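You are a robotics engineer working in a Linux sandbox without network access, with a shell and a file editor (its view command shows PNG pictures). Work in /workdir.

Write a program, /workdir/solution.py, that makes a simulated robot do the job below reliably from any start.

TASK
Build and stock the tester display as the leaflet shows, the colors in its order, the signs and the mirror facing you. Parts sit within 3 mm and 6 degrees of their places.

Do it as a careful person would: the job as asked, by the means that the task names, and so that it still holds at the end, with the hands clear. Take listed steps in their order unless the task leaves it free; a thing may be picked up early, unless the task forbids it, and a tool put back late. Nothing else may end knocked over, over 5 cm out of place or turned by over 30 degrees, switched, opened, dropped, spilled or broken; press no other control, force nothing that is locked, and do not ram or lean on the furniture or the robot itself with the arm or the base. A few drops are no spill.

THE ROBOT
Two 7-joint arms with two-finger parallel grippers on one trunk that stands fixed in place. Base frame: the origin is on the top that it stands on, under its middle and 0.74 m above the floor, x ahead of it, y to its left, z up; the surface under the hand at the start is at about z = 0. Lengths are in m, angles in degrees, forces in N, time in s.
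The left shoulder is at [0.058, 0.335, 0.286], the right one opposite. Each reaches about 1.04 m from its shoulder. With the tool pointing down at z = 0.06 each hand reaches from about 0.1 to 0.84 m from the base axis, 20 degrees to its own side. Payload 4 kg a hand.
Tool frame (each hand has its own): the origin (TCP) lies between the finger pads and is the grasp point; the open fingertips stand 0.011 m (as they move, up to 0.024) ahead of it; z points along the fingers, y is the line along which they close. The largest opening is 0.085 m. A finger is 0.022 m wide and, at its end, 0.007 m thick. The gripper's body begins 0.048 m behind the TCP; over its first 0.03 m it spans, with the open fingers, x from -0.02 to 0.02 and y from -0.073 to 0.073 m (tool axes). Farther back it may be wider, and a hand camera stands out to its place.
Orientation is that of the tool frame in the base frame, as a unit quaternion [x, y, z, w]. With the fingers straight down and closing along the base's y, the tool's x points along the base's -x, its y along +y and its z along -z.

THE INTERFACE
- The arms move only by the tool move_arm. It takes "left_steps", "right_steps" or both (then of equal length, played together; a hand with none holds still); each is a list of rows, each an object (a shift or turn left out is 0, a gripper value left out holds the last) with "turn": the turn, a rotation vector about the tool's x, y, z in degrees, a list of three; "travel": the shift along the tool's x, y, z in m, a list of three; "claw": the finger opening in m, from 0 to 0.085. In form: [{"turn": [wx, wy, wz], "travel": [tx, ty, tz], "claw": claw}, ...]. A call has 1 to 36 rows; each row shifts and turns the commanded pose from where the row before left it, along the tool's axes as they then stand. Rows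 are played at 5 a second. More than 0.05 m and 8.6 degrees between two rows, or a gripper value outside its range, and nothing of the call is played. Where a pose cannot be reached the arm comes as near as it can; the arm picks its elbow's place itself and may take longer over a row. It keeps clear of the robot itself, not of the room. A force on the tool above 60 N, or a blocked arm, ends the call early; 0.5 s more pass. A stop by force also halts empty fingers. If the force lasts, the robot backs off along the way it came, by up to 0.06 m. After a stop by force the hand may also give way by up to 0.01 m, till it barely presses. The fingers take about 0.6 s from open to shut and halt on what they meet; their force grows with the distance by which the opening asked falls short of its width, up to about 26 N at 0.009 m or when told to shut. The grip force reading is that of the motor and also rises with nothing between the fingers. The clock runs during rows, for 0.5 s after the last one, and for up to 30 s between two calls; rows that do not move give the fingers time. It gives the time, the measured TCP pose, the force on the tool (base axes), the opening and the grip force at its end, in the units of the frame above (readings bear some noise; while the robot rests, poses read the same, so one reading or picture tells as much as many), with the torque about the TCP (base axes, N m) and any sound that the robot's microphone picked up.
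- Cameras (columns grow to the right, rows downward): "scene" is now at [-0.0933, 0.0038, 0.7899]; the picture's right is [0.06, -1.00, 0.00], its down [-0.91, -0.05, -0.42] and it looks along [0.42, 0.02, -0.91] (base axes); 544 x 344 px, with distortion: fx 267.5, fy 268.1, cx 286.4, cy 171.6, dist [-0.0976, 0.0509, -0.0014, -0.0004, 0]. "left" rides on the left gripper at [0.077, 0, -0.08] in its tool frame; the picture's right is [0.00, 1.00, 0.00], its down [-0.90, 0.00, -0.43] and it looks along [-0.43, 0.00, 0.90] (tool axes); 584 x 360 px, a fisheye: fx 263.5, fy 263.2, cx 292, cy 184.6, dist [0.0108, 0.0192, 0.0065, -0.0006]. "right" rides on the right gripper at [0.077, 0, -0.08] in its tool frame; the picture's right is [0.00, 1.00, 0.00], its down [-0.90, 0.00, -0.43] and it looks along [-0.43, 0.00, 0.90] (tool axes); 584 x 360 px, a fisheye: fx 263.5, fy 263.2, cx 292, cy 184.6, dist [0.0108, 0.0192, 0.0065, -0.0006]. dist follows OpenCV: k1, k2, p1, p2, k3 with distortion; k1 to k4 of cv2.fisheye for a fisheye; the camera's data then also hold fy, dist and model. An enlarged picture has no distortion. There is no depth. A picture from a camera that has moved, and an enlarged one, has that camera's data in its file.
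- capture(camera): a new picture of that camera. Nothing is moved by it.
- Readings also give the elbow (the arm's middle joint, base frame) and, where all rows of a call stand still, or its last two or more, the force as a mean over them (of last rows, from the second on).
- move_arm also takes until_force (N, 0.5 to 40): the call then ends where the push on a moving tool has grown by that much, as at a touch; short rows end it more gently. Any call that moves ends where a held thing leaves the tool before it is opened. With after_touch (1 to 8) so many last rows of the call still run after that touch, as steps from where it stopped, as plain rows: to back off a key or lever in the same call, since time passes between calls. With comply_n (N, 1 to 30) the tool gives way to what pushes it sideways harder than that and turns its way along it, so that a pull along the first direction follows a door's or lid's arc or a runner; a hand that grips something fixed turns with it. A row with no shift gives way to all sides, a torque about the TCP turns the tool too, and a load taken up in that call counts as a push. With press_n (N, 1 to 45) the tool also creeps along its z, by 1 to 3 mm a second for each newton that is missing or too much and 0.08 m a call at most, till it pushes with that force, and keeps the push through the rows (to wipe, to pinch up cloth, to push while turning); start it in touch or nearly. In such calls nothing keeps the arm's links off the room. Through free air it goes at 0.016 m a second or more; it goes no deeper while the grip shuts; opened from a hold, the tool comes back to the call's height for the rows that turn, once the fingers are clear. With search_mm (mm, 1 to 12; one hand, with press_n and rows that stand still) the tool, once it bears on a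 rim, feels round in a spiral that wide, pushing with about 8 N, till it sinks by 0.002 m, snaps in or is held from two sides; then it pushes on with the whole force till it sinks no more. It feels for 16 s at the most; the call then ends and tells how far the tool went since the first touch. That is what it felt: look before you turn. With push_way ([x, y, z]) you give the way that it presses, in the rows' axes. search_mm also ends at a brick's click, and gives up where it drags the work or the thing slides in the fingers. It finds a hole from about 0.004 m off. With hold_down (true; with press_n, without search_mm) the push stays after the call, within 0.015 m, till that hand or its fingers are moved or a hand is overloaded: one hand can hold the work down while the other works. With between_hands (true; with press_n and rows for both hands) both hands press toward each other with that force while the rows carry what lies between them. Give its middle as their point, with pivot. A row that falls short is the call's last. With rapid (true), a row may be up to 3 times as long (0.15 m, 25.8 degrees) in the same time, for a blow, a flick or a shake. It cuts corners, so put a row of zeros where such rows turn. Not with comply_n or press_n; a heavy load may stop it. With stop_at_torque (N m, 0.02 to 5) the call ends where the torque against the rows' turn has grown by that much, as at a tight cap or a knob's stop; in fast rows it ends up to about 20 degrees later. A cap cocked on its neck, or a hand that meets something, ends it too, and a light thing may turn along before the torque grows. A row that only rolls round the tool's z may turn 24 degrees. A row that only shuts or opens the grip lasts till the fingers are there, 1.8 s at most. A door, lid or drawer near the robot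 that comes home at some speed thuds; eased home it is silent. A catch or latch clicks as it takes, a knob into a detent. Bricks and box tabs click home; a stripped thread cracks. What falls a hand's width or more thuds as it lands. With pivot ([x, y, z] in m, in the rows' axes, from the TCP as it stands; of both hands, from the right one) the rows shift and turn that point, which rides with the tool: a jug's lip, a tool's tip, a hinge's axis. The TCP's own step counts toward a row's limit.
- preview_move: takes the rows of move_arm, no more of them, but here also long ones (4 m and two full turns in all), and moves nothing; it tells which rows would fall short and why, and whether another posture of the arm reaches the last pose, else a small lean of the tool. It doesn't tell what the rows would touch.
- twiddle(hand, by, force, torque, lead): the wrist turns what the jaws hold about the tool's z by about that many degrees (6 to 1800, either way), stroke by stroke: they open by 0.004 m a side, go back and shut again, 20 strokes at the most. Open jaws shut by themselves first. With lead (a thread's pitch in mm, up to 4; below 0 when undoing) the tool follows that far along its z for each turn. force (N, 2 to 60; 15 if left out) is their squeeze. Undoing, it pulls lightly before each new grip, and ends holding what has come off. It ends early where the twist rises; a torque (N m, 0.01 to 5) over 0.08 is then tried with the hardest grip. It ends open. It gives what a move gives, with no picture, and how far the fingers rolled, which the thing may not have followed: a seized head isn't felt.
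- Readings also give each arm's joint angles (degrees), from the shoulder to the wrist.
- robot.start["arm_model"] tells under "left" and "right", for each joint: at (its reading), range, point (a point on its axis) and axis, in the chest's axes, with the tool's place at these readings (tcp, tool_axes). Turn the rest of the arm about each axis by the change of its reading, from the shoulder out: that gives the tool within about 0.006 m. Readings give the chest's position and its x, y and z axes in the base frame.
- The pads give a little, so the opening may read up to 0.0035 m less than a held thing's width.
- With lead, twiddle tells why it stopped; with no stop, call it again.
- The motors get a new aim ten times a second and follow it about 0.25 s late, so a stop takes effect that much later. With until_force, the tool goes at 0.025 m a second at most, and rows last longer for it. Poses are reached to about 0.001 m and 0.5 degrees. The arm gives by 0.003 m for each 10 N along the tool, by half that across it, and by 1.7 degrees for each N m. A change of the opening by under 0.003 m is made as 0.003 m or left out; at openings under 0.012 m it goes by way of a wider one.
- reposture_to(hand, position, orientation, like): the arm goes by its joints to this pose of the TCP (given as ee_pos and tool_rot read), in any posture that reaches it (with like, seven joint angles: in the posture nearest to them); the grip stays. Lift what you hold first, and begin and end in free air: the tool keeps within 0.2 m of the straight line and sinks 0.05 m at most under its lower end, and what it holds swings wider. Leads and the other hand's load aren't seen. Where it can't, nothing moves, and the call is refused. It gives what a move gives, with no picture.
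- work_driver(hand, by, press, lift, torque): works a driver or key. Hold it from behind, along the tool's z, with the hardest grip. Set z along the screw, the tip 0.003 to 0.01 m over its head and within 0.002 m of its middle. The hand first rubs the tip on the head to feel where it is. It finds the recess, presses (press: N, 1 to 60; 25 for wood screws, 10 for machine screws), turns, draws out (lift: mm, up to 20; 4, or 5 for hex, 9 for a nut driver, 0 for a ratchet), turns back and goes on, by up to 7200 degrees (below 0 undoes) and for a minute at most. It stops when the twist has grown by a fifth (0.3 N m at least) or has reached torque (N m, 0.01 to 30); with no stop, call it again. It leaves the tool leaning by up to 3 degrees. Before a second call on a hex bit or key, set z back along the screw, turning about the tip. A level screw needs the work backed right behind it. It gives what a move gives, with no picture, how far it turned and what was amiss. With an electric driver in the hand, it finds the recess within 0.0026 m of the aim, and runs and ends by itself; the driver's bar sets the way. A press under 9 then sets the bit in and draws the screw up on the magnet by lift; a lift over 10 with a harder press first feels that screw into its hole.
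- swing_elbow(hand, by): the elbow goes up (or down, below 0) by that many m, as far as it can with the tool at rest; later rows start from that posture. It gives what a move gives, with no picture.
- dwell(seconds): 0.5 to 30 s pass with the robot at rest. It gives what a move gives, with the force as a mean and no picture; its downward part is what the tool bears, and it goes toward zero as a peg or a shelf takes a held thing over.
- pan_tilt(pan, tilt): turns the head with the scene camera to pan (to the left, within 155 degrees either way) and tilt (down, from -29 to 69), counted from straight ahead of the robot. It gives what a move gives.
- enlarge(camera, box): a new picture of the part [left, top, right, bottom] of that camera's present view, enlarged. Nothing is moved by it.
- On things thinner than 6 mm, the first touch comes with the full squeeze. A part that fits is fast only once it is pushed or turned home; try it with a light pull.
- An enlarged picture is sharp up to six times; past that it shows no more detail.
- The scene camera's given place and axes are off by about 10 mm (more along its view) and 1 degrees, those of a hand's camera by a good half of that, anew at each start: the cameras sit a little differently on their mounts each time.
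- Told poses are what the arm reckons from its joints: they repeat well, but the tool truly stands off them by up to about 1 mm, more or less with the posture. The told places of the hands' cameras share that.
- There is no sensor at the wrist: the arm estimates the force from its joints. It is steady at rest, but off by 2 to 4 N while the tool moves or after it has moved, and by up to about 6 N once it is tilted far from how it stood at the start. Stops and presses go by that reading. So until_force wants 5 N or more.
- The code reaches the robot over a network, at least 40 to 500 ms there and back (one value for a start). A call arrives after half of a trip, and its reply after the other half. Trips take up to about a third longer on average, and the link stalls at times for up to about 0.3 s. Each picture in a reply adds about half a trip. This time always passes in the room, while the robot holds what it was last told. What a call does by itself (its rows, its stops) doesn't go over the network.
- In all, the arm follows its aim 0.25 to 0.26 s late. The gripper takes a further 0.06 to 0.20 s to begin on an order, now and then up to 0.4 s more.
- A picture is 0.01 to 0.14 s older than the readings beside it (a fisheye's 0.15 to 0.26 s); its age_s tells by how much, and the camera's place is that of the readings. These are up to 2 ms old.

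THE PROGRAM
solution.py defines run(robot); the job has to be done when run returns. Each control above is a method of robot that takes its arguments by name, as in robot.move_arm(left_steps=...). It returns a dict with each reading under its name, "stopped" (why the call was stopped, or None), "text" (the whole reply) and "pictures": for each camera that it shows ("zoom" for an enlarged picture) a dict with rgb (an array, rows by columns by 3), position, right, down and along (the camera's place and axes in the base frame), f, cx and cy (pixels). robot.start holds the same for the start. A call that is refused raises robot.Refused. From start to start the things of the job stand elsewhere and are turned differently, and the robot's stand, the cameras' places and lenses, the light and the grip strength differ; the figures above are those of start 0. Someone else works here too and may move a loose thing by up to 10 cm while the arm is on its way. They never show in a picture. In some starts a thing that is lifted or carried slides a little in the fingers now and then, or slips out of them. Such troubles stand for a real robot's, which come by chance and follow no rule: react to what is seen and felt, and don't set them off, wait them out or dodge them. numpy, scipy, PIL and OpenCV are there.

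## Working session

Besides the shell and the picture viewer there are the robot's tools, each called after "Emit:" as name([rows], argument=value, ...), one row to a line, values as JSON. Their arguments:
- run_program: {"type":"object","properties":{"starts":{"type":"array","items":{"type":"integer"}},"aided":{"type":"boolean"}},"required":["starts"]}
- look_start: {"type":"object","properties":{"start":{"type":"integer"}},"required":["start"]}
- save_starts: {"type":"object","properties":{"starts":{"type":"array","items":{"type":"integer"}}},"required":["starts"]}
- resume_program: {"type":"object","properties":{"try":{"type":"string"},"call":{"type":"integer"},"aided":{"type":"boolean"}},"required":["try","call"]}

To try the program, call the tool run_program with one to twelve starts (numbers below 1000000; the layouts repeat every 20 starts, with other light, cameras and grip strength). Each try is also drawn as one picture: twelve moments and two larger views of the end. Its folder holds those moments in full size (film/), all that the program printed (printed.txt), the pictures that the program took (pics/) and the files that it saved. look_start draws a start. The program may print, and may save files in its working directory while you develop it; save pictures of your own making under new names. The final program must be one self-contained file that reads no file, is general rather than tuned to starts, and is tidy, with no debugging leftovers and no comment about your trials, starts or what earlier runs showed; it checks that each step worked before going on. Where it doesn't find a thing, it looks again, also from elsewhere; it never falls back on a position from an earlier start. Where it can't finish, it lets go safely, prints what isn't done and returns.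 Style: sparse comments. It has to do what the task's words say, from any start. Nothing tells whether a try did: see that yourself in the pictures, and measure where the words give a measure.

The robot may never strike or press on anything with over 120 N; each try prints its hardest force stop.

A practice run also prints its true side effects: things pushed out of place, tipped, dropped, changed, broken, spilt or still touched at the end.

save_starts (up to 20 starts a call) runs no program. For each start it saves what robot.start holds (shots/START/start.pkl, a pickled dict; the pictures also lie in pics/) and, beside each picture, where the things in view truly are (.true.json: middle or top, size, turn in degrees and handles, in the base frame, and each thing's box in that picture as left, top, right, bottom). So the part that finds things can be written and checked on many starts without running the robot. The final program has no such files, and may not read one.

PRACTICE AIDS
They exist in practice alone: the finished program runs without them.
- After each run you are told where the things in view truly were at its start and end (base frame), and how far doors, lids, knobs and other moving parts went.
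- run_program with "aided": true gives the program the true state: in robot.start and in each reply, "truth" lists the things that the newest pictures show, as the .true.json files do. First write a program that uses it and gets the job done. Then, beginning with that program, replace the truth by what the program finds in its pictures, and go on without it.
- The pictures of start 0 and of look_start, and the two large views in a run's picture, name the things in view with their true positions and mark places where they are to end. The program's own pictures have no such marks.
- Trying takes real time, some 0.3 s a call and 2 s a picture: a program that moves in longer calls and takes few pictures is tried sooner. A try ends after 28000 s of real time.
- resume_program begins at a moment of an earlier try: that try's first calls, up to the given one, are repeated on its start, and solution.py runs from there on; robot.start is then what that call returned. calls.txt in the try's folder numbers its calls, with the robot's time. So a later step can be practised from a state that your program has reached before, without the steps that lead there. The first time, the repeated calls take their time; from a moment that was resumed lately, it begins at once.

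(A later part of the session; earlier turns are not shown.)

View /workdir/tmp/a.png

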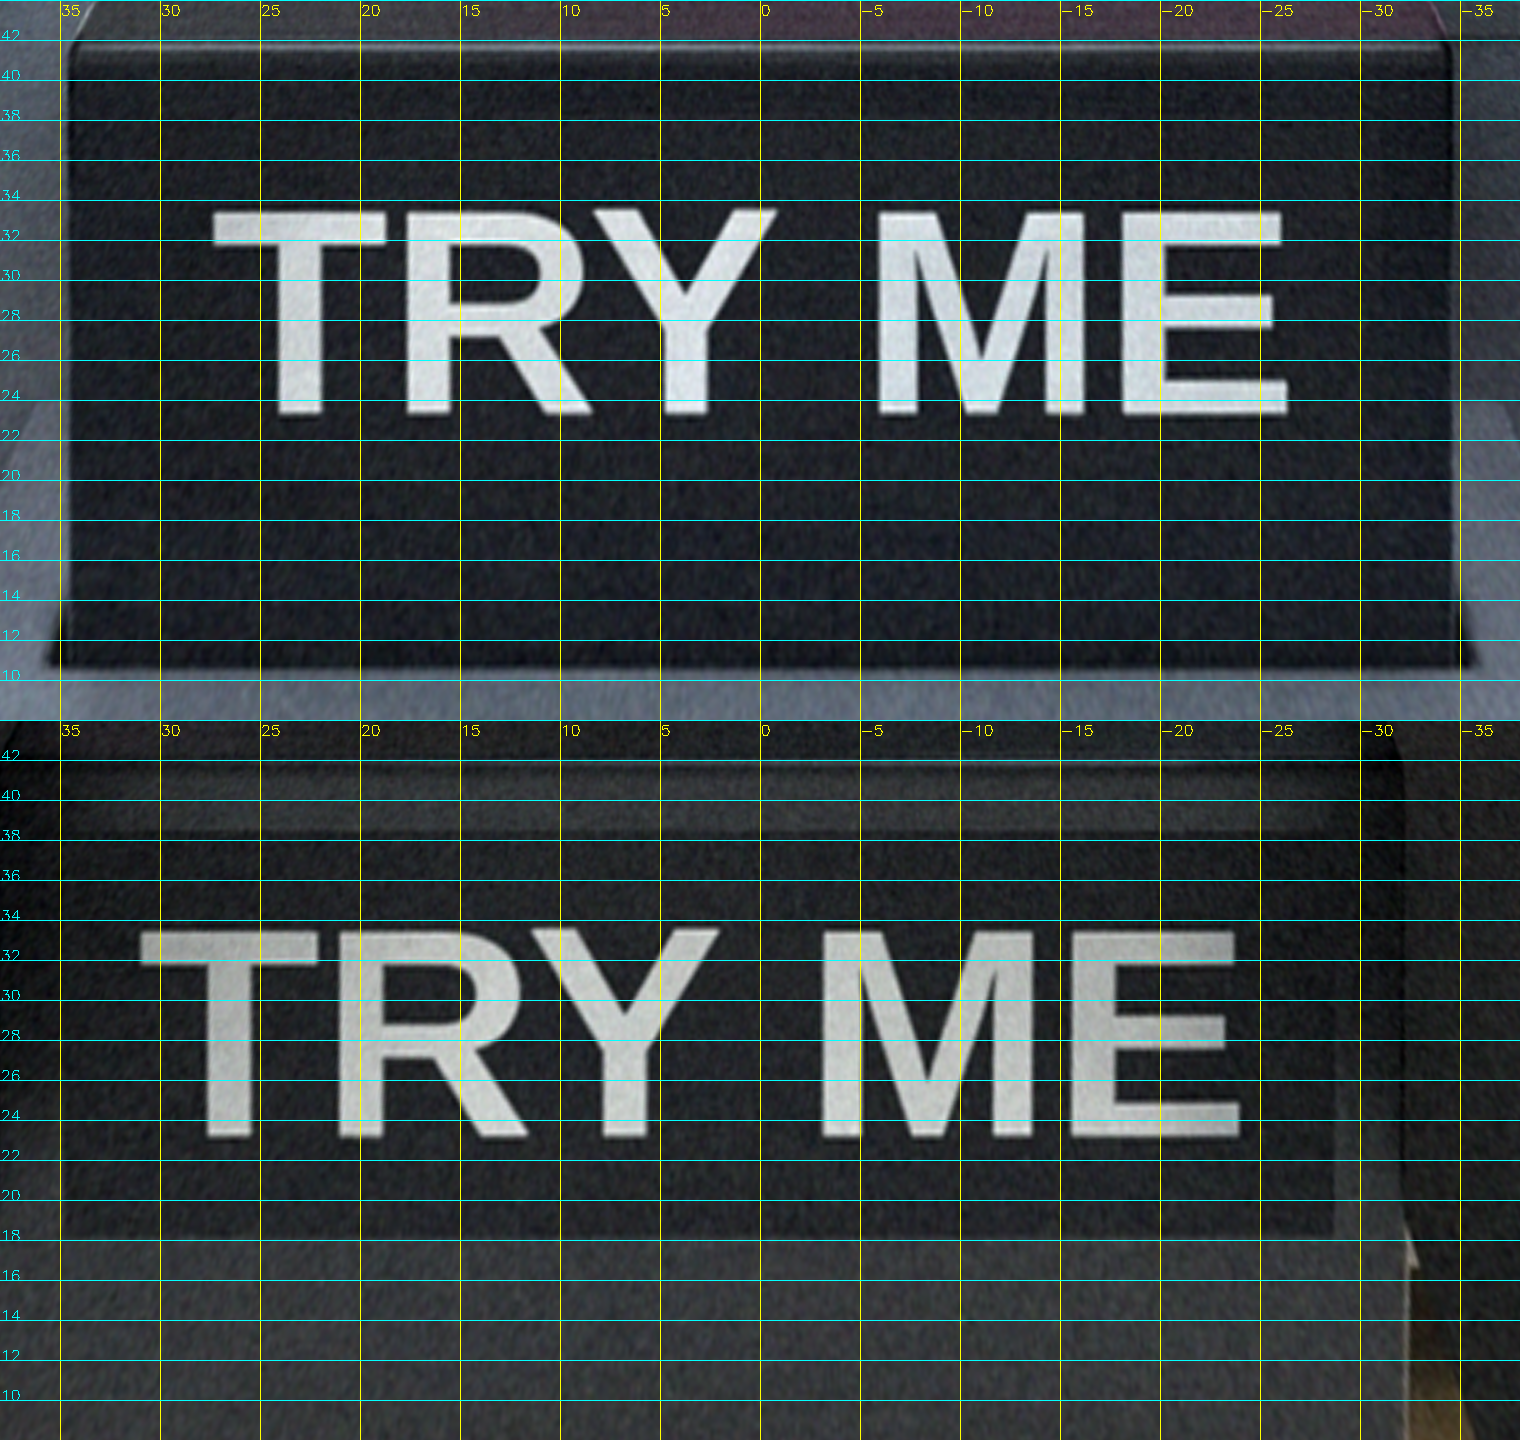

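```bash
cd /workdir && cat build.sh && wc -l src/* && cat src/a_geom.py
```

```text
#!/bin/sh
cd /workdir && cat src/a_geom.py src/b_parts.py src/c_arm.py src/c_look.py src/d_job.py $1 src/z_dev.py > solution.py && python -m pyflakes solution.py 2>/dev/null; python -c "import ast;ast.parse(open('/workdir/solution.py').read())"
  372 src/a_geom.py
  246 src/b_parts.py
  201 src/c_arm.py
   86 src/c_look.py
  384 src/d_job.py
   38 src/z_dev.py
 1327 total
"""Builds and stocks the tester display.

Parts are found by fitting their outlines to enlarged pictures. Each one is measured again
in the hand, set over its place, eased in under a force limit, and checked afterwards.
"""
import copy
import functools
import heapq
import itertools

import cv2
import numpy as np
from scipy.ndimage import gaussian_filter1d, map_coordinates
from scipy.optimize import least_squares
from scipy.spatial.transform import Rotation

MM = 0.001
DEG = np.pi / 180
X, Y, Z = np.eye(3)


# ---------------------------------------------------------------- poses (4 x 4)

def frame(position=(0, 0, 0), rotation=None):
    pose = np.eye(4)
    pose[:3, 3] = position
    if rotation is not None:
        pose[:3, :3] = rotation
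    return pose


def shift(x=0.0, y=0.0, z=0.0):
    return frame((x, y, z))


def turn(axis, degrees):
    return frame(rotation=Rotation.from_rotvec(np.multiply(axis, degrees * DEG)).as_matrix())


def nudge(six):
    return frame(six[:3], Rotation.from_rotvec(six[3:6]).as_matrix())


def offset_of(pose):
    return np.r_[pose[:3, 3], Rotation.from_matrix(pose[:3, :3]).as_rotvec()]


def inv(pose):
    return frame(-pose[:3, :3].T @ pose[:3, 3], pose[:3, :3].T)


def carry(pose, points):
    return np.asarray(points) @ pose[:3, :3].T + pose[:3, 3]


def unit(v):
    return v / (np.linalg.norm(v, axis=-1, keepdims=True) + 1e-12)


def heading(pose):
    return np.arctan2(pose[1, 0], pose[0, 0]) / DEG


def lean(pose):
    return np.arccos(np.clip(pose[2, 2], -1, 1)) / DEG


def level(pose):
    return frame(pose[:3, 3]) @ turn(Z, heading(pose))


def corners(low, high):
    return np.array(list(itertools.product(*zip(low, high))), float)


# ---------------------------------------------------------------- shapes

def rectangle(x0, x1, y0, y1):
    return np.array([[x0, y0], [x1, y0], [x1, y1], [x0, y1]], float)


def circle(radius, x=0.0, y=0.0, sides=48):
    a = np.arange(sides) * 2 * np.pi / sides
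    return np.c_[x + radius * np.cos(a), y + radius * np.sin(a)]


class Shape:
    """Convex solids, seen by their outline, and rims, seen as the border of a bright face."""

    def __init__(self, cue=None, spacing=2 * MM):
        self.cue, self.spacing = cue, spacing
        self.solids = []
        self.boxes = []
        self.edges = np.zeros((0, 14))   # point, tangent, two face normals, rounding, is a rim

    def _edge(self, a, b, first, second, rounding, rim):
        count = max(1, int(np.linalg.norm(b - a) / self.spacing))
        points = a + np.outer((np.arange(count) + 0.5) / count, b - a)
        rest = np.tile(np.r_[unit(b - a), first, second, rounding, rim], (count, 1))
        self.edges = np.vstack([self.edges, np.c_[points, rest]])

    def prism(self, outline, low, high, pose=np.eye(4), rounding=0.0, drawn=True):
        """Adds a solid; outline, low and high are in mm."""
        outline, low, high, rounding = outline * MM, low * MM, high * MM, rounding * MM
        axis = pose[:3, 2]
        under, over = (carry(pose, np.c_[outline, np.full(len(outline), z)]) for z in (low, high))
        walls = unit(np.cross(np.roll(under, -1, 0) - under, axis))
        normals = np.vstack([walls, -axis, axis])
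        anchors = np.vstack([under, under[0], over[0]])
        self.solids.append(np.c_[normals, (normals * anchors).sum(1)])
        both = np.vstack([under, over])
        self.boxes.append((both.min(0), both.max(0)))
        if drawn:
            before = np.roll(walls, 1, 0)
            inset = rounding * (walls + before) / (1 + (walls * before).sum(1, keepdims=True))
            under, over = under - inset + rounding * axis, over - inset - rounding * axis
            for i in range(len(outline)):
                j = (i + 1) % len(outline)
                self._edge(under[i], under[j], walls[i], -axis, rounding, 0)
                self._edge(over[i], over[j], walls[i], axis, rounding, 0)
                self._edge(under[i], over[i], walls[i], before[i], rounding, 0)
        return self

    def box(self, x0, x1, y0, y1, z0, z1, **more):
        return self.prism(rectangle(x0, x1, y0, y1), z0, z1, **more)

    def rim(self, outline, z, hole=True, pose=np.eye(4)):
        points = carry(pose, np.c_[outline, np.full(len(outline), z)] * MM)
        axis = pose[:3, 2]
        for a, b in zip(points, np.roll(points, -1, 0)):
            outward = unit(np.cross(b - a, axis))
            self._edge(a, b, axis, -outward if hole else outward, 0, 1)
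        return self

    def band(self, outline, low, high):
        """Adds the borders of a stripe round a solid."""
        for z, inward in ((low, Z), (high, -Z)):
            points = np.c_[outline, np.full(len(outline), z)] * MM
            for a, b in zip(points, np.roll(points, -1, 0)):
                self._edge(a, b, unit(np.cross(b - a, Z)), inward, 0, 1)
        return self

    def above(self, z):
        """The same shape, seen only from this height up."""
        upper = copy.copy(self)
        upper.edges = self.edges[self.edges[:, 2] >= z]
        return upper

    @property
    def hull(self):
        return np.vstack([corners(*box) for box in self.boxes])

    def skin(self):
        """Points all over the boxes around the solids."""
        clouds = []
        for low, high in self.boxes:
            lines = [np.linspace(a, b, int((b - a) / (9 * MM)) + 2) for a, b in zip(low, high)]
            grid = np.array(list(itertools.product(*lines)))
            clouds.append(grid[((grid == low) | (grid == high)).any(1)])
        return np.vstack(clouds)

    def gap_to(self, points):
        return min(np.maximum(low - points, points - high).max(1).min(initial=1.0)
                   for low, high in self.boxes)

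    def crossed(self, eye, points, reach):
        """Which rays from eye through points meet a solid before reach times their length."""
        rays = points - eye
        hit = np.zeros(len(points), bool)
        for planes in self.solids:
            slope = rays @ planes[:, :3].T
            slope[np.abs(slope) < 1e-12] = 1e-12
            t = (planes[:, 3] - planes[:, :3] @ eye) / slope
            enter = np.where(slope < 0, t, 0).max(1)
            leave = np.where(slope > 0, t, np.inf).min(1)
            hit |= (enter < leave) & (enter < reach)
        return hit

    def seen_from(self, eye):
        """Visible edge points with their tangents and the way out of the part."""
        e = self.edges
        rim = e[:, 13] > 0
        sight = unit(eye - e[:, :3])
        first, second = (e[:, 6:9] * sight).sum(1), (e[:, 9:12] * sight).sum(1)
        keep = np.where(rim, first > 0.15, first * second < 0)
        e, rim, sight = e[keep], rim[keep], sight[keep]
        out = unit(np.cross(e[:, 3:6], sight))
        away = np.where(rim[:, None], e[:, 9:12], e[:, 6:9] + e[:, 9:12])
        out *= np.sign((out * away).sum(1))[:, None]
        points = e[:, :3] + out * e[:, 12:13]
        hidden = np.where(rim, self.crossed(eye, points, 0.995),
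                          self.crossed(eye, points + out * 0.6 * MM, np.inf))
        return points[~hidden], e[~hidden, 3:6], out[~hidden]


# ---------------------------------------------------------------- pictures

class Picture:
    """One picture; told is the camera's pose as given, pose the corrected one."""

    def __init__(self, data, correction=np.eye(4), balance=1.0, blockers=()):
        self.data = data
        self.rgb = (data['rgb'] * balance).astype(np.float32)
        axes = np.c_[data['right'], data['down'], data['along']]
        self.told = frame(data['position'], Rotation.from_matrix(axes).as_matrix())
        self.pose = self.told @ correction
        self.blockers = list(blockers)
        self._cues = {}

    def cue(self, rule):
        if rule not in self._cues:
            self._cues[rule] = rule(self.rgb).astype(np.float32)
        return self._cues[rule]

    def image_of(self, points):
        """Pixels of points given in the camera's frame."""
        d = self.data
        x, y, z = np.moveaxis(points, -1, 0)
        if d.get('model') == 'fisheye':
            r = np.hypot(x, y) + 1e-12
            angle = np.arctan2(r, z)
            scale = angle * np.polyval([*d['dist'][::-1], 1], np.minimum(angle, 1.6) ** 2) / r
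            a, b = x * scale, y * scale
        else:
            z = np.maximum(z, 1e-4)
            a, b = x / z, y / z
            if d.get('model') == 'radial':
                k1, k2, p1, p2, k3 = d['dist']
                r2 = a * a + b * b
                scale = np.polyval([k3, k2, k1, 1], r2)
                a, b = (a * scale + 2 * p1 * a * b + p2 * (r2 + 2 * a * a),
                        b * scale + 2 * p2 * a * b + p1 * (r2 + 2 * b * b))
        return np.stack([d['f'] * a + d['cx'], d.get('fy', d['f']) * b + d['cy']], -1)

    def pixels(self, points):
        return self.image_of(carry(inv(self.pose), points))

    def inside(self, pixels, margin=0):
        height, width = self.rgb.shape[:2]
        return ((pixels >= margin) & (pixels <= (width - 1 - margin, height - 1 - margin))).all(-1)

    def sample(self, image, pixels, order=1):
        return map_coordinates(image, [pixels[..., 1], pixels[..., 0]], order=order, mode='nearest')

    def outline(self, shape, seen_as, blockers=()):
        """Edge points of a shape posed as seen_as in the camera, their pixels and normals."""
        eye = inv(seen_as)[:3, 3]
        points, tangents, out = shape.seen_from(eye)
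        in_camera = carry(seen_as, points)
        keep = in_camera[:, 2] > 0.01
        for other, pose in [*self.blockers, *blockers]:
            to_other = inv(pose) @ self.pose
            keep &= ~other.crossed(to_other[:3, 3], carry(to_other, in_camera), 0.995)
        points, tangents, out = points[keep], tangents[keep], out[keep]
        at, ahead, beside = (self.image_of(carry(seen_as, points + d * 1e-4))
                             for d in (0, tangents, out))
        along = unit(ahead - at)
        normals = np.c_[-along[:, 1], along[:, 0]]
        normals *= np.sign((normals * (beside - at)).sum(1))[:, None]
        clear = np.linalg.norm(ahead - at, axis=1) > 0.2 * np.linalg.norm(beside - at, axis=1)
        return points[clear], at[clear], normals[clear]

    def find_edges(self, shape, seen_as, reach, blockers=()):
        """For each edge point, the clearest fall of the shape's cue within reach pixels."""
        points, at, normals = self.outline(shape, seen_as, blockers)
        keep = self.inside(at, 5)
        points, at, normals = points[keep], at[keep], normals[keep]
        if not len(points):
            return points, at, normals, np.zeros(0)
        steps = np.arange(-reach - 3, reach + 3.01, 0.5)
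        line = at[:, None] + steps[None, :, None] * normals[:, None]
        along = np.c_[-normals[:, 1], normals[:, 0]][:, None]
        cue = self.cue(shape.cue)
        profile = np.mean([self.sample(cue, line + k * along) for k in (-2, -1, 0, 1, 2)], 0)
        fall = -2 * gaussian_filter1d(profile, 1.8, axis=1, order=1, mode='nearest')
        middle = fall[:, 1:-1]
        peak = (middle >= fall[:, :-2]) & (middle > fall[:, 2:]) & (np.abs(steps[1:-1]) <= reach)
        merit = np.where(peak, middle * np.exp(-0.5 * (steps[1:-1] / reach) ** 2), 0)
        best = merit.argmax(1) + 1
        rows = np.arange(len(points))
        left, top, right = (fall[rows, best + k] for k in (-1, 0, 1))
        fine = np.clip((left - right) / np.minimum(left - 2 * top + right, -1e-9) / 2, -0.5, 0.5)
        found = at + (steps[best] + 0.5 * fine)[:, None] * normals
        return points, found, normals, np.where(merit.max(1) > 0, top, 0)


# ---------------------------------------------------------------- fitting

EDGE_FLOOR = 1.5


def fit(terms, spread, reaches):
    """Finds the parameters that lay shapes on their edges in the pictures.

    A term is (picture, shape, parameters -> the shape's pose in that camera, what may hide it);
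    spread is how far each parameter may lie from zero. Gives them and the share of the edges met.
    """
    spread = np.asarray(spread, float)
    x = np.zeros(len(spread))
    share = 0.0
    for reach in reaches:
        matches = [picture.find_edges(shape, posed(x), reach, blockers)
                   for picture, shape, posed, blockers in terms]

        def misses(values):
            return [((picture.image_of(carry(posed(values), points)) - found) * normals).sum(1)
                    for (picture, _, posed, _), (points, found, normals, _) in zip(terms, matches)]

        strength = np.concatenate([m[3] for m in matches])
        trust = np.clip(strength / EDGE_FLOOR - 0.7, 0, 1)
        miss = np.concatenate(misses(x))
        slopes = np.stack([(np.concatenate(misses(x + step)) - miss) / 1e-3
                           for step in np.diag(spread * 1e-3)], 1)
        step = np.zeros(len(x))
        for width in np.geomspace(reach, max(reach / 6, 0.5), 6):
            weight = 0.5 * trust / (1 + ((miss + slopes @ step) / width) ** 2) ** 2
            normal = slopes.T @ (slopes * weight[:, None]) + np.eye(len(x))
            step = -np.linalg.solve(normal, slopes.T @ (weight * miss) + x / spread)
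        x = x + step * spread
        met = (np.abs(np.concatenate(misses(x))) < 1.2) & (strength > EDGE_FLOOR)
        share = float(met.sum() / max(len(met), 30))
    return x, share


def patch(span, step):
    """Level offsets that cover a square."""
    line = np.arange(-span, span + step / 2, step)
    return np.array([(dx, dy, 0) for dx in line for dy in line])


def spun(pose, angles):
    return [frame(pose[:3, 3]) @ turn(Z, a) @ frame(rotation=pose[:3, :3]) for a in angles]


def sweep(picture, shape, poses, offsets, step, blockers=(), allowed=None, crop=False):
    """The pose, moved by one of the offsets, that best suits the picture, and a score up to 1."""
    to_camera = inv(picture.pose)
    middle = carry(to_camera @ poses[0], shape.hull.mean(0))
    blur = max(1.0, 0.6 * step * picture.data['f'] / max(middle[2], 0.05))
    rise_y, rise_x = np.gradient(cv2.GaussianBlur(picture.cue(shape.cue), (0, 0), blur) * blur)

    def scores(points, normals, offsets):
        at = picture.pixels(points + offsets[:, None])
        inside = picture.inside(at)
        col, row = np.moveaxis(np.rint(at * inside[..., None]).astype(int), -1, 0)
        gx, gy = rise_x[row, col], rise_y[row, col]
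        size = np.hypot(gx, gy) + 1e-6
        agreement = np.maximum(-(gx * normals[:, 0] + gy * normals[:, 1]) / size, 0)
        return (inside * agreement ** 4 * size / (size + EDGE_FLOOR)).mean(1)

    best = (0.0, poses[0])
    for pose in poses:
        left = offsets if allowed is None else offsets[allowed(pose, offsets)]
        cells = np.rint(left / 0.1).astype(int)
        for cell in np.unique(cells, axis=0):
            tried = left[(cells == cell).all(1)]
            there = frame(tried.mean(0)) @ pose
            points, at, normals = picture.outline(shape, to_camera @ there, blockers)
            if crop:
                points, normals = points[picture.inside(at)], normals[picture.inside(at)]
            if len(points) < 12:
                continue
            for count, kept in ((32, 60), (160, 1)):
                some = np.linspace(0, len(points) - 1, min(len(points), count)).astype(int)
                score = scores(carry(pose, points[some]), normals[some], tried)
                tried = tried[np.argsort(-score)[:kept]]
            if score.max() > best[0]:
                best = (float(score.max()), frame(tried[0]) @ pose)
    return best[1], best[0]
```

```bash
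cd /workdir && cat src/b_parts.py
```

```text
# ---------------------------------------------------------------- colours

def bright(rgb):
    return rgb.mean(2)


def dark(rgb):
    return -16 * np.sqrt(rgb.mean(2) + 4)


def warm(rgb):
    return rgb[..., 0] - rgb[..., 2]


def magenta(rgb):
    return rgb[..., 0] / 2 + rgb[..., 2] / 2 - rgb[..., 1]


def palest(rgb):
    return rgb.min(2)


def tint(hue):
    """A cue that is high on this hue and low on grey and on wood."""
    def way(h):
        return unit(np.cos((h - np.array([0, 120, 240])) * DEG))
    weights = unit(way(hue) - 0.6 * max(0, way(hue) @ way(WOOD_HUE)) * way(WOOD_HUE))
    return lambda rgb: rgb @ weights


def hsv(rgb):
    return cv2.cvtColor(np.float32(rgb) / 255, cv2.COLOR_RGB2HSV)


def hue_gap(a, b):
    return np.abs((np.subtract(a, b) + 180) % 360 - 180)


def coloured(hue, leeway, least, most=1.0):
    def mask(rgb):
        h, s, v = np.moveaxis(hsv(cv2.blur(rgb, (3, 3))), -1, 0)
        return (hue_gap(h, hue) < leeway) & (s > least) & (s <= most) & (v > 0.1)
    return mask


def whitish(rgb):
    _, s, v = np.moveaxis(hsv(cv2.blur(rgb, (3, 3))), -1, 0)
    return (s < 0.15) & (v > 0.6 * np.percentile(v, 90))


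def blackish(rgb):
    v = cv2.blur(rgb, (3, 3)).max(2)
    return v < 0.45 * np.percentile(v, 95)


def white_balance(rgb):
    pixels = rgb.reshape(-1, 3).astype(float) + 1
    pixels = pixels[(np.ptp(pixels, axis=1) < 0.3 * pixels.max(1)) & (pixels.max(1) < 250)]
    grey = np.median(pixels[pixels.sum(1) >= np.percentile(pixels.sum(1), 60)], 0)
    return grey.mean() / grey


# ---------------------------------------------------------------- the kit
# Each part's frame has its origin under its middle and, in the display, the plinth's axes:
# x to the back, y to the left, z up. Shapes are in mm.

WOOD_HUE, PANEL_HUE = 35, 328
TRAY_FLOOR = 4 * MM
TESTER_WELLS = (74, 38, -38, -74)
POT_WELLS = (60, 0, -60)
STEP_X, SIDE_Y = 29, 105


def fingertip(opening):
    """How far the fingertips stand ahead of the TCP."""
    swing = np.arcsin(opening / 0.1143 - 0.103)
    return 0.024 + 0.05715 * (np.cos(swing) - np.cos(0.103))


class Part:
    """A part, its seat in the plinth's frame, and where it was last seen."""

    hand = 'right'                  # the hand that is tried first
    stands_on = ('plinth',)
    play = 0.5 * MM                 # clearance on each side in its seat
    sunk = 0.0                      # how deep it stands in its holder on the tray
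    headings = range(-30, 31, 3)    # how it may be turned as it waits
    spins = (0,)                    # turns about its z that leave it the same
    wobble = (0.3, 0.3, 1.5)        # how far it may be off its expected turn, in degrees
    slack = (4, 0.3, 4, 0.3, 4, 0.3)   # how it may lie in the fingers, in mm and degrees
    yaws, rolls = (0, 180), (0,)    # ways to take it; at yaw 0 the fingers close along y
    tips = (0, 10, -10, 20, -20, 30, -30, 45, -45)
    mask = None                     # its colour
    marks = np.zeros((0, 3))        # points on it that have this colour
    extra = ()                      # further shapes that mark it

    def __init__(self, name, x, y, z):
        self.name = name
        self.seat = shift(x * MM, y * MM, z * MM)
        self.pose = None
        self.fitted = False

    @property
    def shapes(self):
        return (self.shape, *self.extra)

    def grips(self):
        """Poses of a hand on the part, each with how awkward it is. The pads bear at touch,
        and their tips reach past it; a positive tip leans the hand away from its camera."""
        back = fingertip(self.width) - self.past
        for (rank, yaw), roll, tip in itertools.product(enumerate(self.yaws), self.rolls, self.tips):
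            pose = frame(self.touch) @ turn(Z, yaw) @ turn(X, roll) @ turn(Y, 180 + tip) @ shift(z=-back)
            yield rank + abs(roll) / 10 + max(tip / 10, -tip / 7), pose


class Plinth(Part):
    wobble = (0.1, 0.1, 0.5)
    shape = Shape(warm, 4 * MM).box(-80, 80, -130, 130, 0, 22).box(60, 78, -91, 91, 10, 48)
    slots = (Shape(bright).box(60, 78, -91, 91, 10, 47.5, drawn=False)
             .rim(rectangle(-40.5, 40.5, SIDE_Y - 3.5, SIDE_Y + 3.5), 22)
             .rim(rectangle(-40.5, 40.5, -SIDE_Y - 3.5, -SIDE_Y + 3.5), 22)
             .rim(rectangle(-70.4, -65.6, -35.5, 35.5), 22)
             .rim(rectangle(66.5, 71.5, -80.3, 80.3), 48))
    shapes = (slots,)
    mask = staticmethod(coloured(WOOD_HUE, 12, 0.22, 0.65))
    marks = np.array([(x, y, 22) for x in (-50, 0, 40) for y in (-80, 0, 80)]) * MM


class Side(Part):
    hand = 'left'
    sunk = 15 * MM
    width, room, depth = 55 * MM, 14 * MM, 14 * MM
    touch, past, yaws = (28.5 * MM, 0, 60 * MM), 10 * MM, (90, -90)
    slack = (3, 0.4, 3, 0.3, 3, 1)
    feet = np.array([(-40, 0, 0), (40, 0, 0)]) * MM
    mask = staticmethod(coloured(PANEL_HUE, 16, 0.3, 0.75))
    marks = np.array([(15, 0, 40), (45, 0, 40), (28, 0, 65), (-29, 0, 30), (-48, 0, 25)]) * MM
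    shape = (Shape(magenta, 1.5 * MM)
             .box(-56, 4, -3, 3, 14, 32, rounding=0.4).box(1, 56, -3, 3, 14, 72, rounding=0.4)
             .box(-40, -18, -3, 3, 27, 44, rounding=1).box(18, 40, -3, 3, 67, 84, rounding=1)
             .box(-40, 40, -3, 3, 0, 17, rounding=0.5))


class Tier(Part):
    hand = 'left'
    stands_on = ('left side', 'right side')
    headings = range(-120, -59, 2)
    spins = (0, 180)
    play = 0.8 * MM
    width, room, depth = 52 * MM, 14 * MM, 12 * MM
    touch, past, yaws = (0, 0, 10 * MM), 6 * MM, (90, -90)
    slack = (4, 0.5, 3, 0.7, 4, 0.3)
    feet = np.array([(0, -SIDE_Y, 0), (0, SIDE_Y, 0)]) * MM
    mask = staticmethod(whitish)
    marks = np.array([(x, y, 16) for x in (-21, 21) for y in (-92, -30, 30, 92)]) * MM

    def __init__(self, name, x, z, wells):
        super().__init__(name, x, 0, z)
        self.shape = Shape(bright, 1.5 * MM).box(-26, 26, -118, 118, 0, 15.9, drawn=False)
        self.shape.rim(rectangle(-25.9, 25.9, -117.9, 117.9), 16, hole=False)
        for outline in [rectangle(-11.8, 11.8, y - 3.8, y + 3.8) for y in (-SIDE_Y, SIDE_Y)] + wells:
            self.shape.rim(outline, 16)


class Mirror(Part):
    stands_on = ('tester tier',)
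    sunk = 22 * MM
    width, room, depth = 48 * MM, 20 * MM, 12 * MM
    touch, past = (0, 0, 54 * MM), 15 * MM
    yaws, rolls, tips = (0,), (0, 15, -15, 25, -25, 35, -35), (0, 10, -10)
    slack = (3, 0.4, 3, 4, 4, 3)
    feet = np.array([(0, -5, 0), (0, 5, 0)]) * MM
    face = shift(z=54 * MM) @ turn(Y, -90)
    shape = (Shape(dark, 1 * MM).prism(circle(24), -4, 4, face, rounding=0.3)
             .box(-5, 5, -5, 5, 0, 32, rounding=0.3))
    extra = (Shape(dark, 1 * MM).rim(circle(23.9), 4, False, face).rim(circle(21.55), 4, True, face),)


class Round(Part):
    headings = (0,)
    spins = tuple(range(0, 360, 15))
    wobble = (0.3, 0.3, 0.01)
    feet = np.zeros((1, 3))

    def paint(self, hue):
        self.mask = coloured(hue, 12, 0.45)
        self.outline = circle(self.width / 2 / MM, sides=64)
        self.shape = Shape(tint(hue), 1 * MM).prism(self.outline, 0, self.height, rounding=self.rounding)


class Tester(Round):
    stands_on = ('tester tier',)
    sunk = 16 * MM
    width, room, depth = 20 * MM, 18 * MM, 12 * MM
    touch, past, yaws = (0, 0, 66 * MM), 14 * MM, (-90, 90, 0, 180)
    height, rounding = 78, 1.2
    slack = (4, 0.3, 4, 0.4, 4, 0.01)
    marks = np.array([(0, 0, 62), (0, 0, 69), (0, 0, 76)]) * MM

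    def paint(self, hue):
        super().paint(hue)
        self.shape.band(self.outline, 52, 55.9)


class Pot(Round):
    stands_on = ('pot tier',)
    play = 0.6 * MM
    width, room, depth = 40 * MM, 22 * MM, 12 * MM
    touch, past = (0, 0, 25 * MM), 8 * MM
    height, rounding = 32, 1.6
    slack = (4, 0.3, 4, 0.7, 4, 0.01)
    marks = np.c_[circle(15.5, sides=6), np.full(6, 32)] * MM
    extra = (Shape(palest, 1 * MM).rim(circle(11), 32, hole=False),)


class SmallSign(Part):
    sunk = 12 * MM
    width, room, depth = 70 * MM, 14 * MM, 14 * MM
    touch, past, yaws = (-3 * MM, 0, 32 * MM), 10 * MM, (0,)
    slack = (3, 0.4, 3, 1, 4, 3)
    feet = np.array([(0, -35, 0), (0, 35, 0)]) * MM
    shape = Shape(dark, 1 * MM).box(-2, 2, -35, 35, 0, 42, rounding=0.5)


class Header(Part):
    sunk = 48 * MM
    width, room, depth = 4 * MM, 20 * MM, 40 * MM
    touch, past, yaws = (0, 20 * MM, 190 * MM), 18 * MM, (-90,)
    feet = np.array([(0, -80, 0), (0, 80, 0)]) * MM
    mask = staticmethod(coloured(PANEL_HUE, 22, 0.15))
    marks = np.array([(0, y, z) for y in (-60, 0, 60) for z in (65, 95)]) * MM
    shape = Shape(magenta, 2 * MM).box(-2, 2, -80, 80, 0, 210, rounding=0.4)


def kit():
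    """The parts in the leaflet's order."""
    tester_wells = [circle(10.55, 0, y) for y in TESTER_WELLS] + [rectangle(-5.5, 5.5, -5.5, 5.5)]
    return [Side('left side', 0, SIDE_Y, 8), Side('right side', 0, -SIDE_Y, 8),
            Tier('pot tier', -STEP_X, 40, [circle(20.6, 0, y) for y in POT_WELLS]),
            Tier('tester tier', STEP_X, 80, tester_wells),
            Mirror('mirror', STEP_X, 0, 84),
            *[Tester(f'tester {i + 1}', STEP_X, y, 84) for i, y in enumerate(TESTER_WELLS)][::-1],
            *[Pot(f'pot {i + 1}', -STEP_X, y, 44) for i, y in enumerate(POT_WELLS)],
            SmallSign('small sign', -68, 0, 8), Header('header sign', 69, 0, 8)]
```

```bash
cd /workdir && cat src/c_arm.py src/c_look.py
```

```text
# ---------------------------------------------------------------- the robot

class Trouble(Exception):
    """A step didn't work."""


class Dropped(Trouble):
    """What was held has left the fingers."""


@functools.lru_cache(maxsize=None)
def gripper(opening_mm):
    half, tip = opening_mm / 2, fingertip(opening_mm * MM) / MM
    hand = Shape()
    for inner, outer, depth, z0, z1 in ((half, half + 8, 11.5, tip - 38, tip),
                                        (half + 6, half + 14, 11.5, tip - 38, tip - 10),
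                                        (half + 2, half + 32, 19, -48, tip - 38)):
        hand.box(-depth, depth, inner, outer, z0, z1, drawn=False)
        hand.box(-depth, depth, -outer, -inner, z0, z1, drawn=False)
    span = 64 + opening_mm * 9 / 85
    return hand.box(-20, 20, -span, span, -90, -48, drawn=False)


WRIST = (Shape().box(-38, 38, -42, 42, -150, -78, drawn=False)
         .box(-46, 46, -46, 46, -350, -140, drawn=False)
         .box(0, 100, -22, 22, -125, -66, drawn=False)
         .box(0, 85, -50, 50, -200, -140, drawn=False))
BODY = (Shape().box(-55, 55, -55, 55, 0, 80, drawn=False).box(-100, 75, -30, 30, 70, 100, drawn=False)
        .box(-100, 15, -30, 30, 100, 450, drawn=False)
        .box(10, 106, 287, 383, 0, 340, drawn=False).box(10, 106, -383, -287, 0, 340, drawn=False))
WRIST_BACK = 0.31
ARM_SPAN = (0.256, 0.72)
SHOULDER = np.array([0.058, 0.335, 0.286])
AIM_STEP = np.r_[[1 * MM] * 3, [0.5 * DEG] * 3]   # the arm's aim moves by whole such steps


def between(start, end, share):
    twist = Rotation.from_matrix(start[:3, :3].T @ end[:3, :3]).as_rotvec()
    return frame(start[:3, 3] + share * (end[:3, 3] - start[:3, 3]),
                 start[:3, :3] @ Rotation.from_rotvec(share * twist).as_matrix())


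def trace(poses, pace, twist=8.0):
    """Poses along straight lines through the given ones, pace and twist apart at most."""
    path = [poses[0]]
    for start, end in zip(poses, poses[1:]):
        step = offset_of(inv(start) @ end)
        count = int(np.ceil(max(np.linalg.norm(step[:3]) / pace,
                                np.linalg.norm(step[3:]) / DEG / twist, 1e-6)))
        path += [between(start, end, (i + 1) / count) for i in range(count)]
    return path


def as_rows(path):
    steps = [offset_of(inv(a) @ b) for a, b in zip(path, path[1:])]
    return [{'travel': s[:3].tolist(), 'turn': (s[3:] / DEG).tolist()} for s in steps]


class Link:
    """The robot and its latest readings."""

    def __init__(self, robot):
        self.robot, self.now = robot, dict(robot.start)

    def call(self, control, **arguments):
        try:
            reply = getattr(self.robot, control)(**arguments)
        except self.robot.Refused as refusal:
            raise Trouble(f'{control} was refused: {refusal}') from None
        self.now.update(reply)
        return reply


class Camera:
    def __init__(self, link, name):
        self.link, self.name = link, name
        self.lens = link.robot.start['pictures'][name]
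        self.balance = white_balance(self.lens['rgb'])
        self.correction = np.eye(4)

    def told_pose(self):
        return Picture(self.lens).told

    def in_the_way(self, told):
        return []

    def picture(self, data):
        picture = Picture(data, self.correction, self.balance)
        picture.blockers = self.in_the_way(picture.told)
        return picture

    def capture(self):
        return self.picture(self.link.call('capture', camera=self.name)['pictures'][self.name])

    def look(self, points, margin=4 * MM):
        """An enlarged picture of these points."""
        wide = Picture(self.lens)
        wide.pose = self.told_pose() @ self.correction
        around = (np.asarray(points)[:, None] + margin * np.vstack([np.eye(3), -np.eye(3)]))
        at = wide.pixels(around.reshape(-1, 3))
        size = np.array(wide.rgb.shape[1::-1]) - 1
        low, high = np.clip(at.min(0), 0, size), np.clip(at.max(0), 0, size)
        half = np.maximum((high - low) / 2, size / 12)
        middle = np.clip((low + high) / 2, half, size - half)
        box = np.rint(np.r_[middle - half, middle + half]).astype(int).tolist()
        return self.picture(self.link.call('enlarge', camera=self.name, box=box)['pictures']['zoom'])


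class Hand(Camera):
    def __init__(self, link, name):
        super().__init__(link, name)
        self.side = 1 if name == 'left' else -1
        self.mounts = [inv(self.pose) @ Picture(self.lens).told]
        self.held = None        # the part in the fingers
        self.hold = None        # its pose in the tool's frame

    def reading(self, what):
        return np.array(self.link.now[f'{self.name}_{what}'])

    @property
    def pose(self):
        return frame(self.reading('ee_pos'), Rotation.from_quat(self.reading('tool_rot')).as_matrix())

    @property
    def opening(self):
        return float(np.clip(self.reading('grip_width'), 0, 0.085))

    @property
    def mount(self):
        first = self.mounts[0]
        return first @ nudge(np.median([offset_of(inv(first) @ m) for m in self.mounts], 0))

    def told_pose(self):
        return self.pose @ self.mount

    def picture(self, data):
        self.mounts.append(inv(self.pose) @ Picture(data).told)
        return super().picture(data)

    def tool_at(self, picture):
        return picture.told @ inv(self.mount)

    def in_the_way(self, told):
        return [(gripper(round(self.opening / MM)), told @ inv(self.mount))]

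    def spans(self, pose):
        wrist = pose[:3, 3] - WRIST_BACK * pose[:3, 2]
        return ARM_SPAN[0] < np.linalg.norm(wrist - SHOULDER * (1, self.side, 1)) < ARM_SPAN[1]

    def reaches(self, *poses):
        rows = as_rows(trace([self.pose, *poses], 0.2, 60))
        reply = self.link.call('preview_move', **{f'{self.name}_steps': rows})
        if 'fall short' in reply['text']:
            print('  preview', len(rows), reply['text'])
        return 'fall short' not in reply['text']

    def play(self, rows, **options):
        """Plays rows; gives why they were stopped, if they were."""
        for first in range(0, len(rows), 36):
            reply = self.link.call('move_arm', **{f'{self.name}_steps': rows[first:first + 36]}, **options)
            if self.held and self.opening < self.held.width - 3.5 * MM:
                raise Dropped(f'the {self.held.name} left the fingers')
            if reply['stopped']:
                return reply['stopped']
        return None

    def move(self, *poses, pace=None, claw=None, **options):
        pace = pace or (0.025 if self.held else 0.045)
        rows = as_rows(trace([self.pose, *poses], pace, 6 if self.held else 8)) + [{}, {}]
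        if claw is not None:
            rows[0]['claw'] = claw
        return self.play(rows, **options)

    def go(self, *poses, **options):
        """Moves through free air and makes sure that it arrived."""
        for _ in range(3):
            stopped = self.move(*poses, **options)
            miss = offset_of(inv(self.pose) @ poses[-1])
            off = np.linalg.norm(miss[:3]), np.linalg.norm(miss[3:])
            if stopped or off[0] > 0.01 or off[1] > 3 * DEG:
                break
            if off[0] < 1.8 * MM and off[1] < 1 * DEG:
                return
            poses = poses[-1:]
        raise Trouble(f'the {self.name} hand fell short ({stopped or "out of reach"})')

    def step(self, steps, **options):
        """Moves by whole aim steps along and about the base's axes."""
        delta, pose = np.multiply(steps, AIM_STEP), self.pose
        goal = frame(pose[:3, 3]) @ nudge(delta) @ frame(rotation=pose[:3, :3])
        return self.play(as_rows(trace([pose, goal], 2 * MM, 2)) + [{}], **options)

    def reposture(self, pose, like=None):
        like = {'like': list(like)} if like else {}
        self.link.call('reposture_to', hand=self.name, position=pose[:3, 3].tolist(),
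                       orientation=Rotation.from_matrix(pose[:3, :3]).as_quat().tolist(), **like)

    def claw(self, opening):
        self.play([{'claw': float(np.clip(opening, 0, 0.085))}, {}, {}])


# ---------------------------------------------------------------- finding things

def spread(*values):
    """Three lengths in mm and three angles in degrees."""
    return np.array(values) * np.r_[[MM] * 3, [DEG] * 3]


def settle_together(picture, members, pivot, sigma, reaches):
    """The move that lays (shape, pose, what may hide it) members on their edges, and the share
    of these that were met. sigma is how far they may be off, in the axes of pivot."""
    to_camera = inv(picture.pose) @ pivot
    terms = [(picture, shape, lambda x, local=inv(pivot) @ pose: to_camera @ nudge(x) @ local, blockers)
             for shape, pose, blockers in members]
    x, share = fit(terms, sigma, reaches)
    return pivot @ nudge(x) @ inv(pivot), share


def settle(picture, shapes, pose, sigma, blockers=(), pivot=None, reaches=(12, 6, 3, 2)):
    """Refines one thing's pose."""
    move, share = settle_together(picture, [(shape, pose, blockers) for shape in shapes],
                                  frame(pose[:3, 3]) if pivot is None else pivot, sigma, reaches)
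    return move @ pose, share


def on_colour(picture, rule, marks, taken=()):
    """A test for sweep: the marks lie on the right colour, and off the things already known."""
    def allowed(pose, offsets):
        good = np.ones(len(offsets), bool)
        if rule is not None:
            at = picture.pixels(carry(pose, marks) + offsets[:, None])
            good = (picture.sample(picture.cue(rule), at, 0) * picture.inside(at)).mean(1) > 0.75
        for shape, place in taken:
            low, high = shape.hull.min(0), shape.hull.max(0)
            local = carry(inv(place), carry(pose, marks.mean(0)) + offsets)
            good &= ~((local > low - 4 * MM) & (local < high + 4 * MM)).all(1)
        return good
    return allowed


def spot(picture, part, around, span, known):
    """Where in the picture the part stands upright, and how well it fits there."""
    shape = part.shape.above(part.sunk)
    marks = part.marks if part.mask else shape.hull.mean(0)[None]
    pose, score = sweep(picture, shape, spun(shift(*around[:2], TRAY_FLOOR), part.headings),
                        patch(span, 2.5 * MM), 2.5 * MM, (), on_colour(picture, part.mask, marks, known))
    if score < 0.25:
        return pose, 0.0, score
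    turning = 3 if len(part.headings) > 1 else 0.01
    return *settle(picture, [shape, *part.extra], pose, spread(4, 4, 1, 0.2, 0.2, turning), known, reaches=(4, 3, 2)), score


def read_leaflet(picture):
    """The hues of the testers and of the pots, each from left to right, from the view from
    above, and that panel's corners in the picture."""
    h, s, v = np.moveaxis(hsv(cv2.GaussianBlur(picture.rgb, (0, 0), 0.7)), -1, 0)
    paper = cv2.dilate(cv2.blur(v, (5, 5)), np.ones((41, 41)))
    ink = np.uint8((s > 0.25) | (v < 0.6 * paper))
    ink = cv2.morphologyEx(ink, cv2.MORPH_CLOSE, np.ones((3, 3)))
    board = np.float32([(80, 130), (-80, 130), (-80, -130), (80, -130)])
    spots = [circle(4, STEP_X, y, 8) for y in TESTER_WELLS]
    spots += [circle(15, -STEP_X, y, 8) for y in POT_WELLS]
    blanks = np.array([(x, y) for x in (-47, -11, 11, 47) for y in (-90, -30, 30, 90)]
                      + [(-STEP_X, y) for y in POT_WELLS])
    for contour in cv2.findContours(ink, cv2.RETR_LIST, cv2.CHAIN_APPROX_SIMPLE)[0]:
        if cv2.contourArea(contour) < 1500:
            continue
        outline = cv2.convexHull(contour)
        quad = np.float32(cv2.approxPolyDP(outline, 0.03 * cv2.arcLength(outline, True), True))[:, 0]
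        if len(quad) != 4:
            continue
        if cv2.contourArea(quad, True) > 0:
            quad = quad[::-1]
        for first in range(4):
            turned = np.roll(quad, -first, 0)
            mapping = cv2.getPerspectiveTransform(board, turned)

            def colours(points, mapping=mapping):
                at = cv2.perspectiveTransform(np.float32(points)[None], mapping)[0]
                return np.stack([picture.sample(picture.rgb[..., k], at) for k in range(3)], -1)
            dots = hsv(np.array([np.median(colours(points), 0) for points in spots])[None])[0]
            white = hsv(colours(blanks)[None])[0, :, 1] < 0.2
            if dots[:, 1].min() > 0.35 and white.mean() > 0.85:
                return dots[:, 0].tolist(), turned
    return None
```

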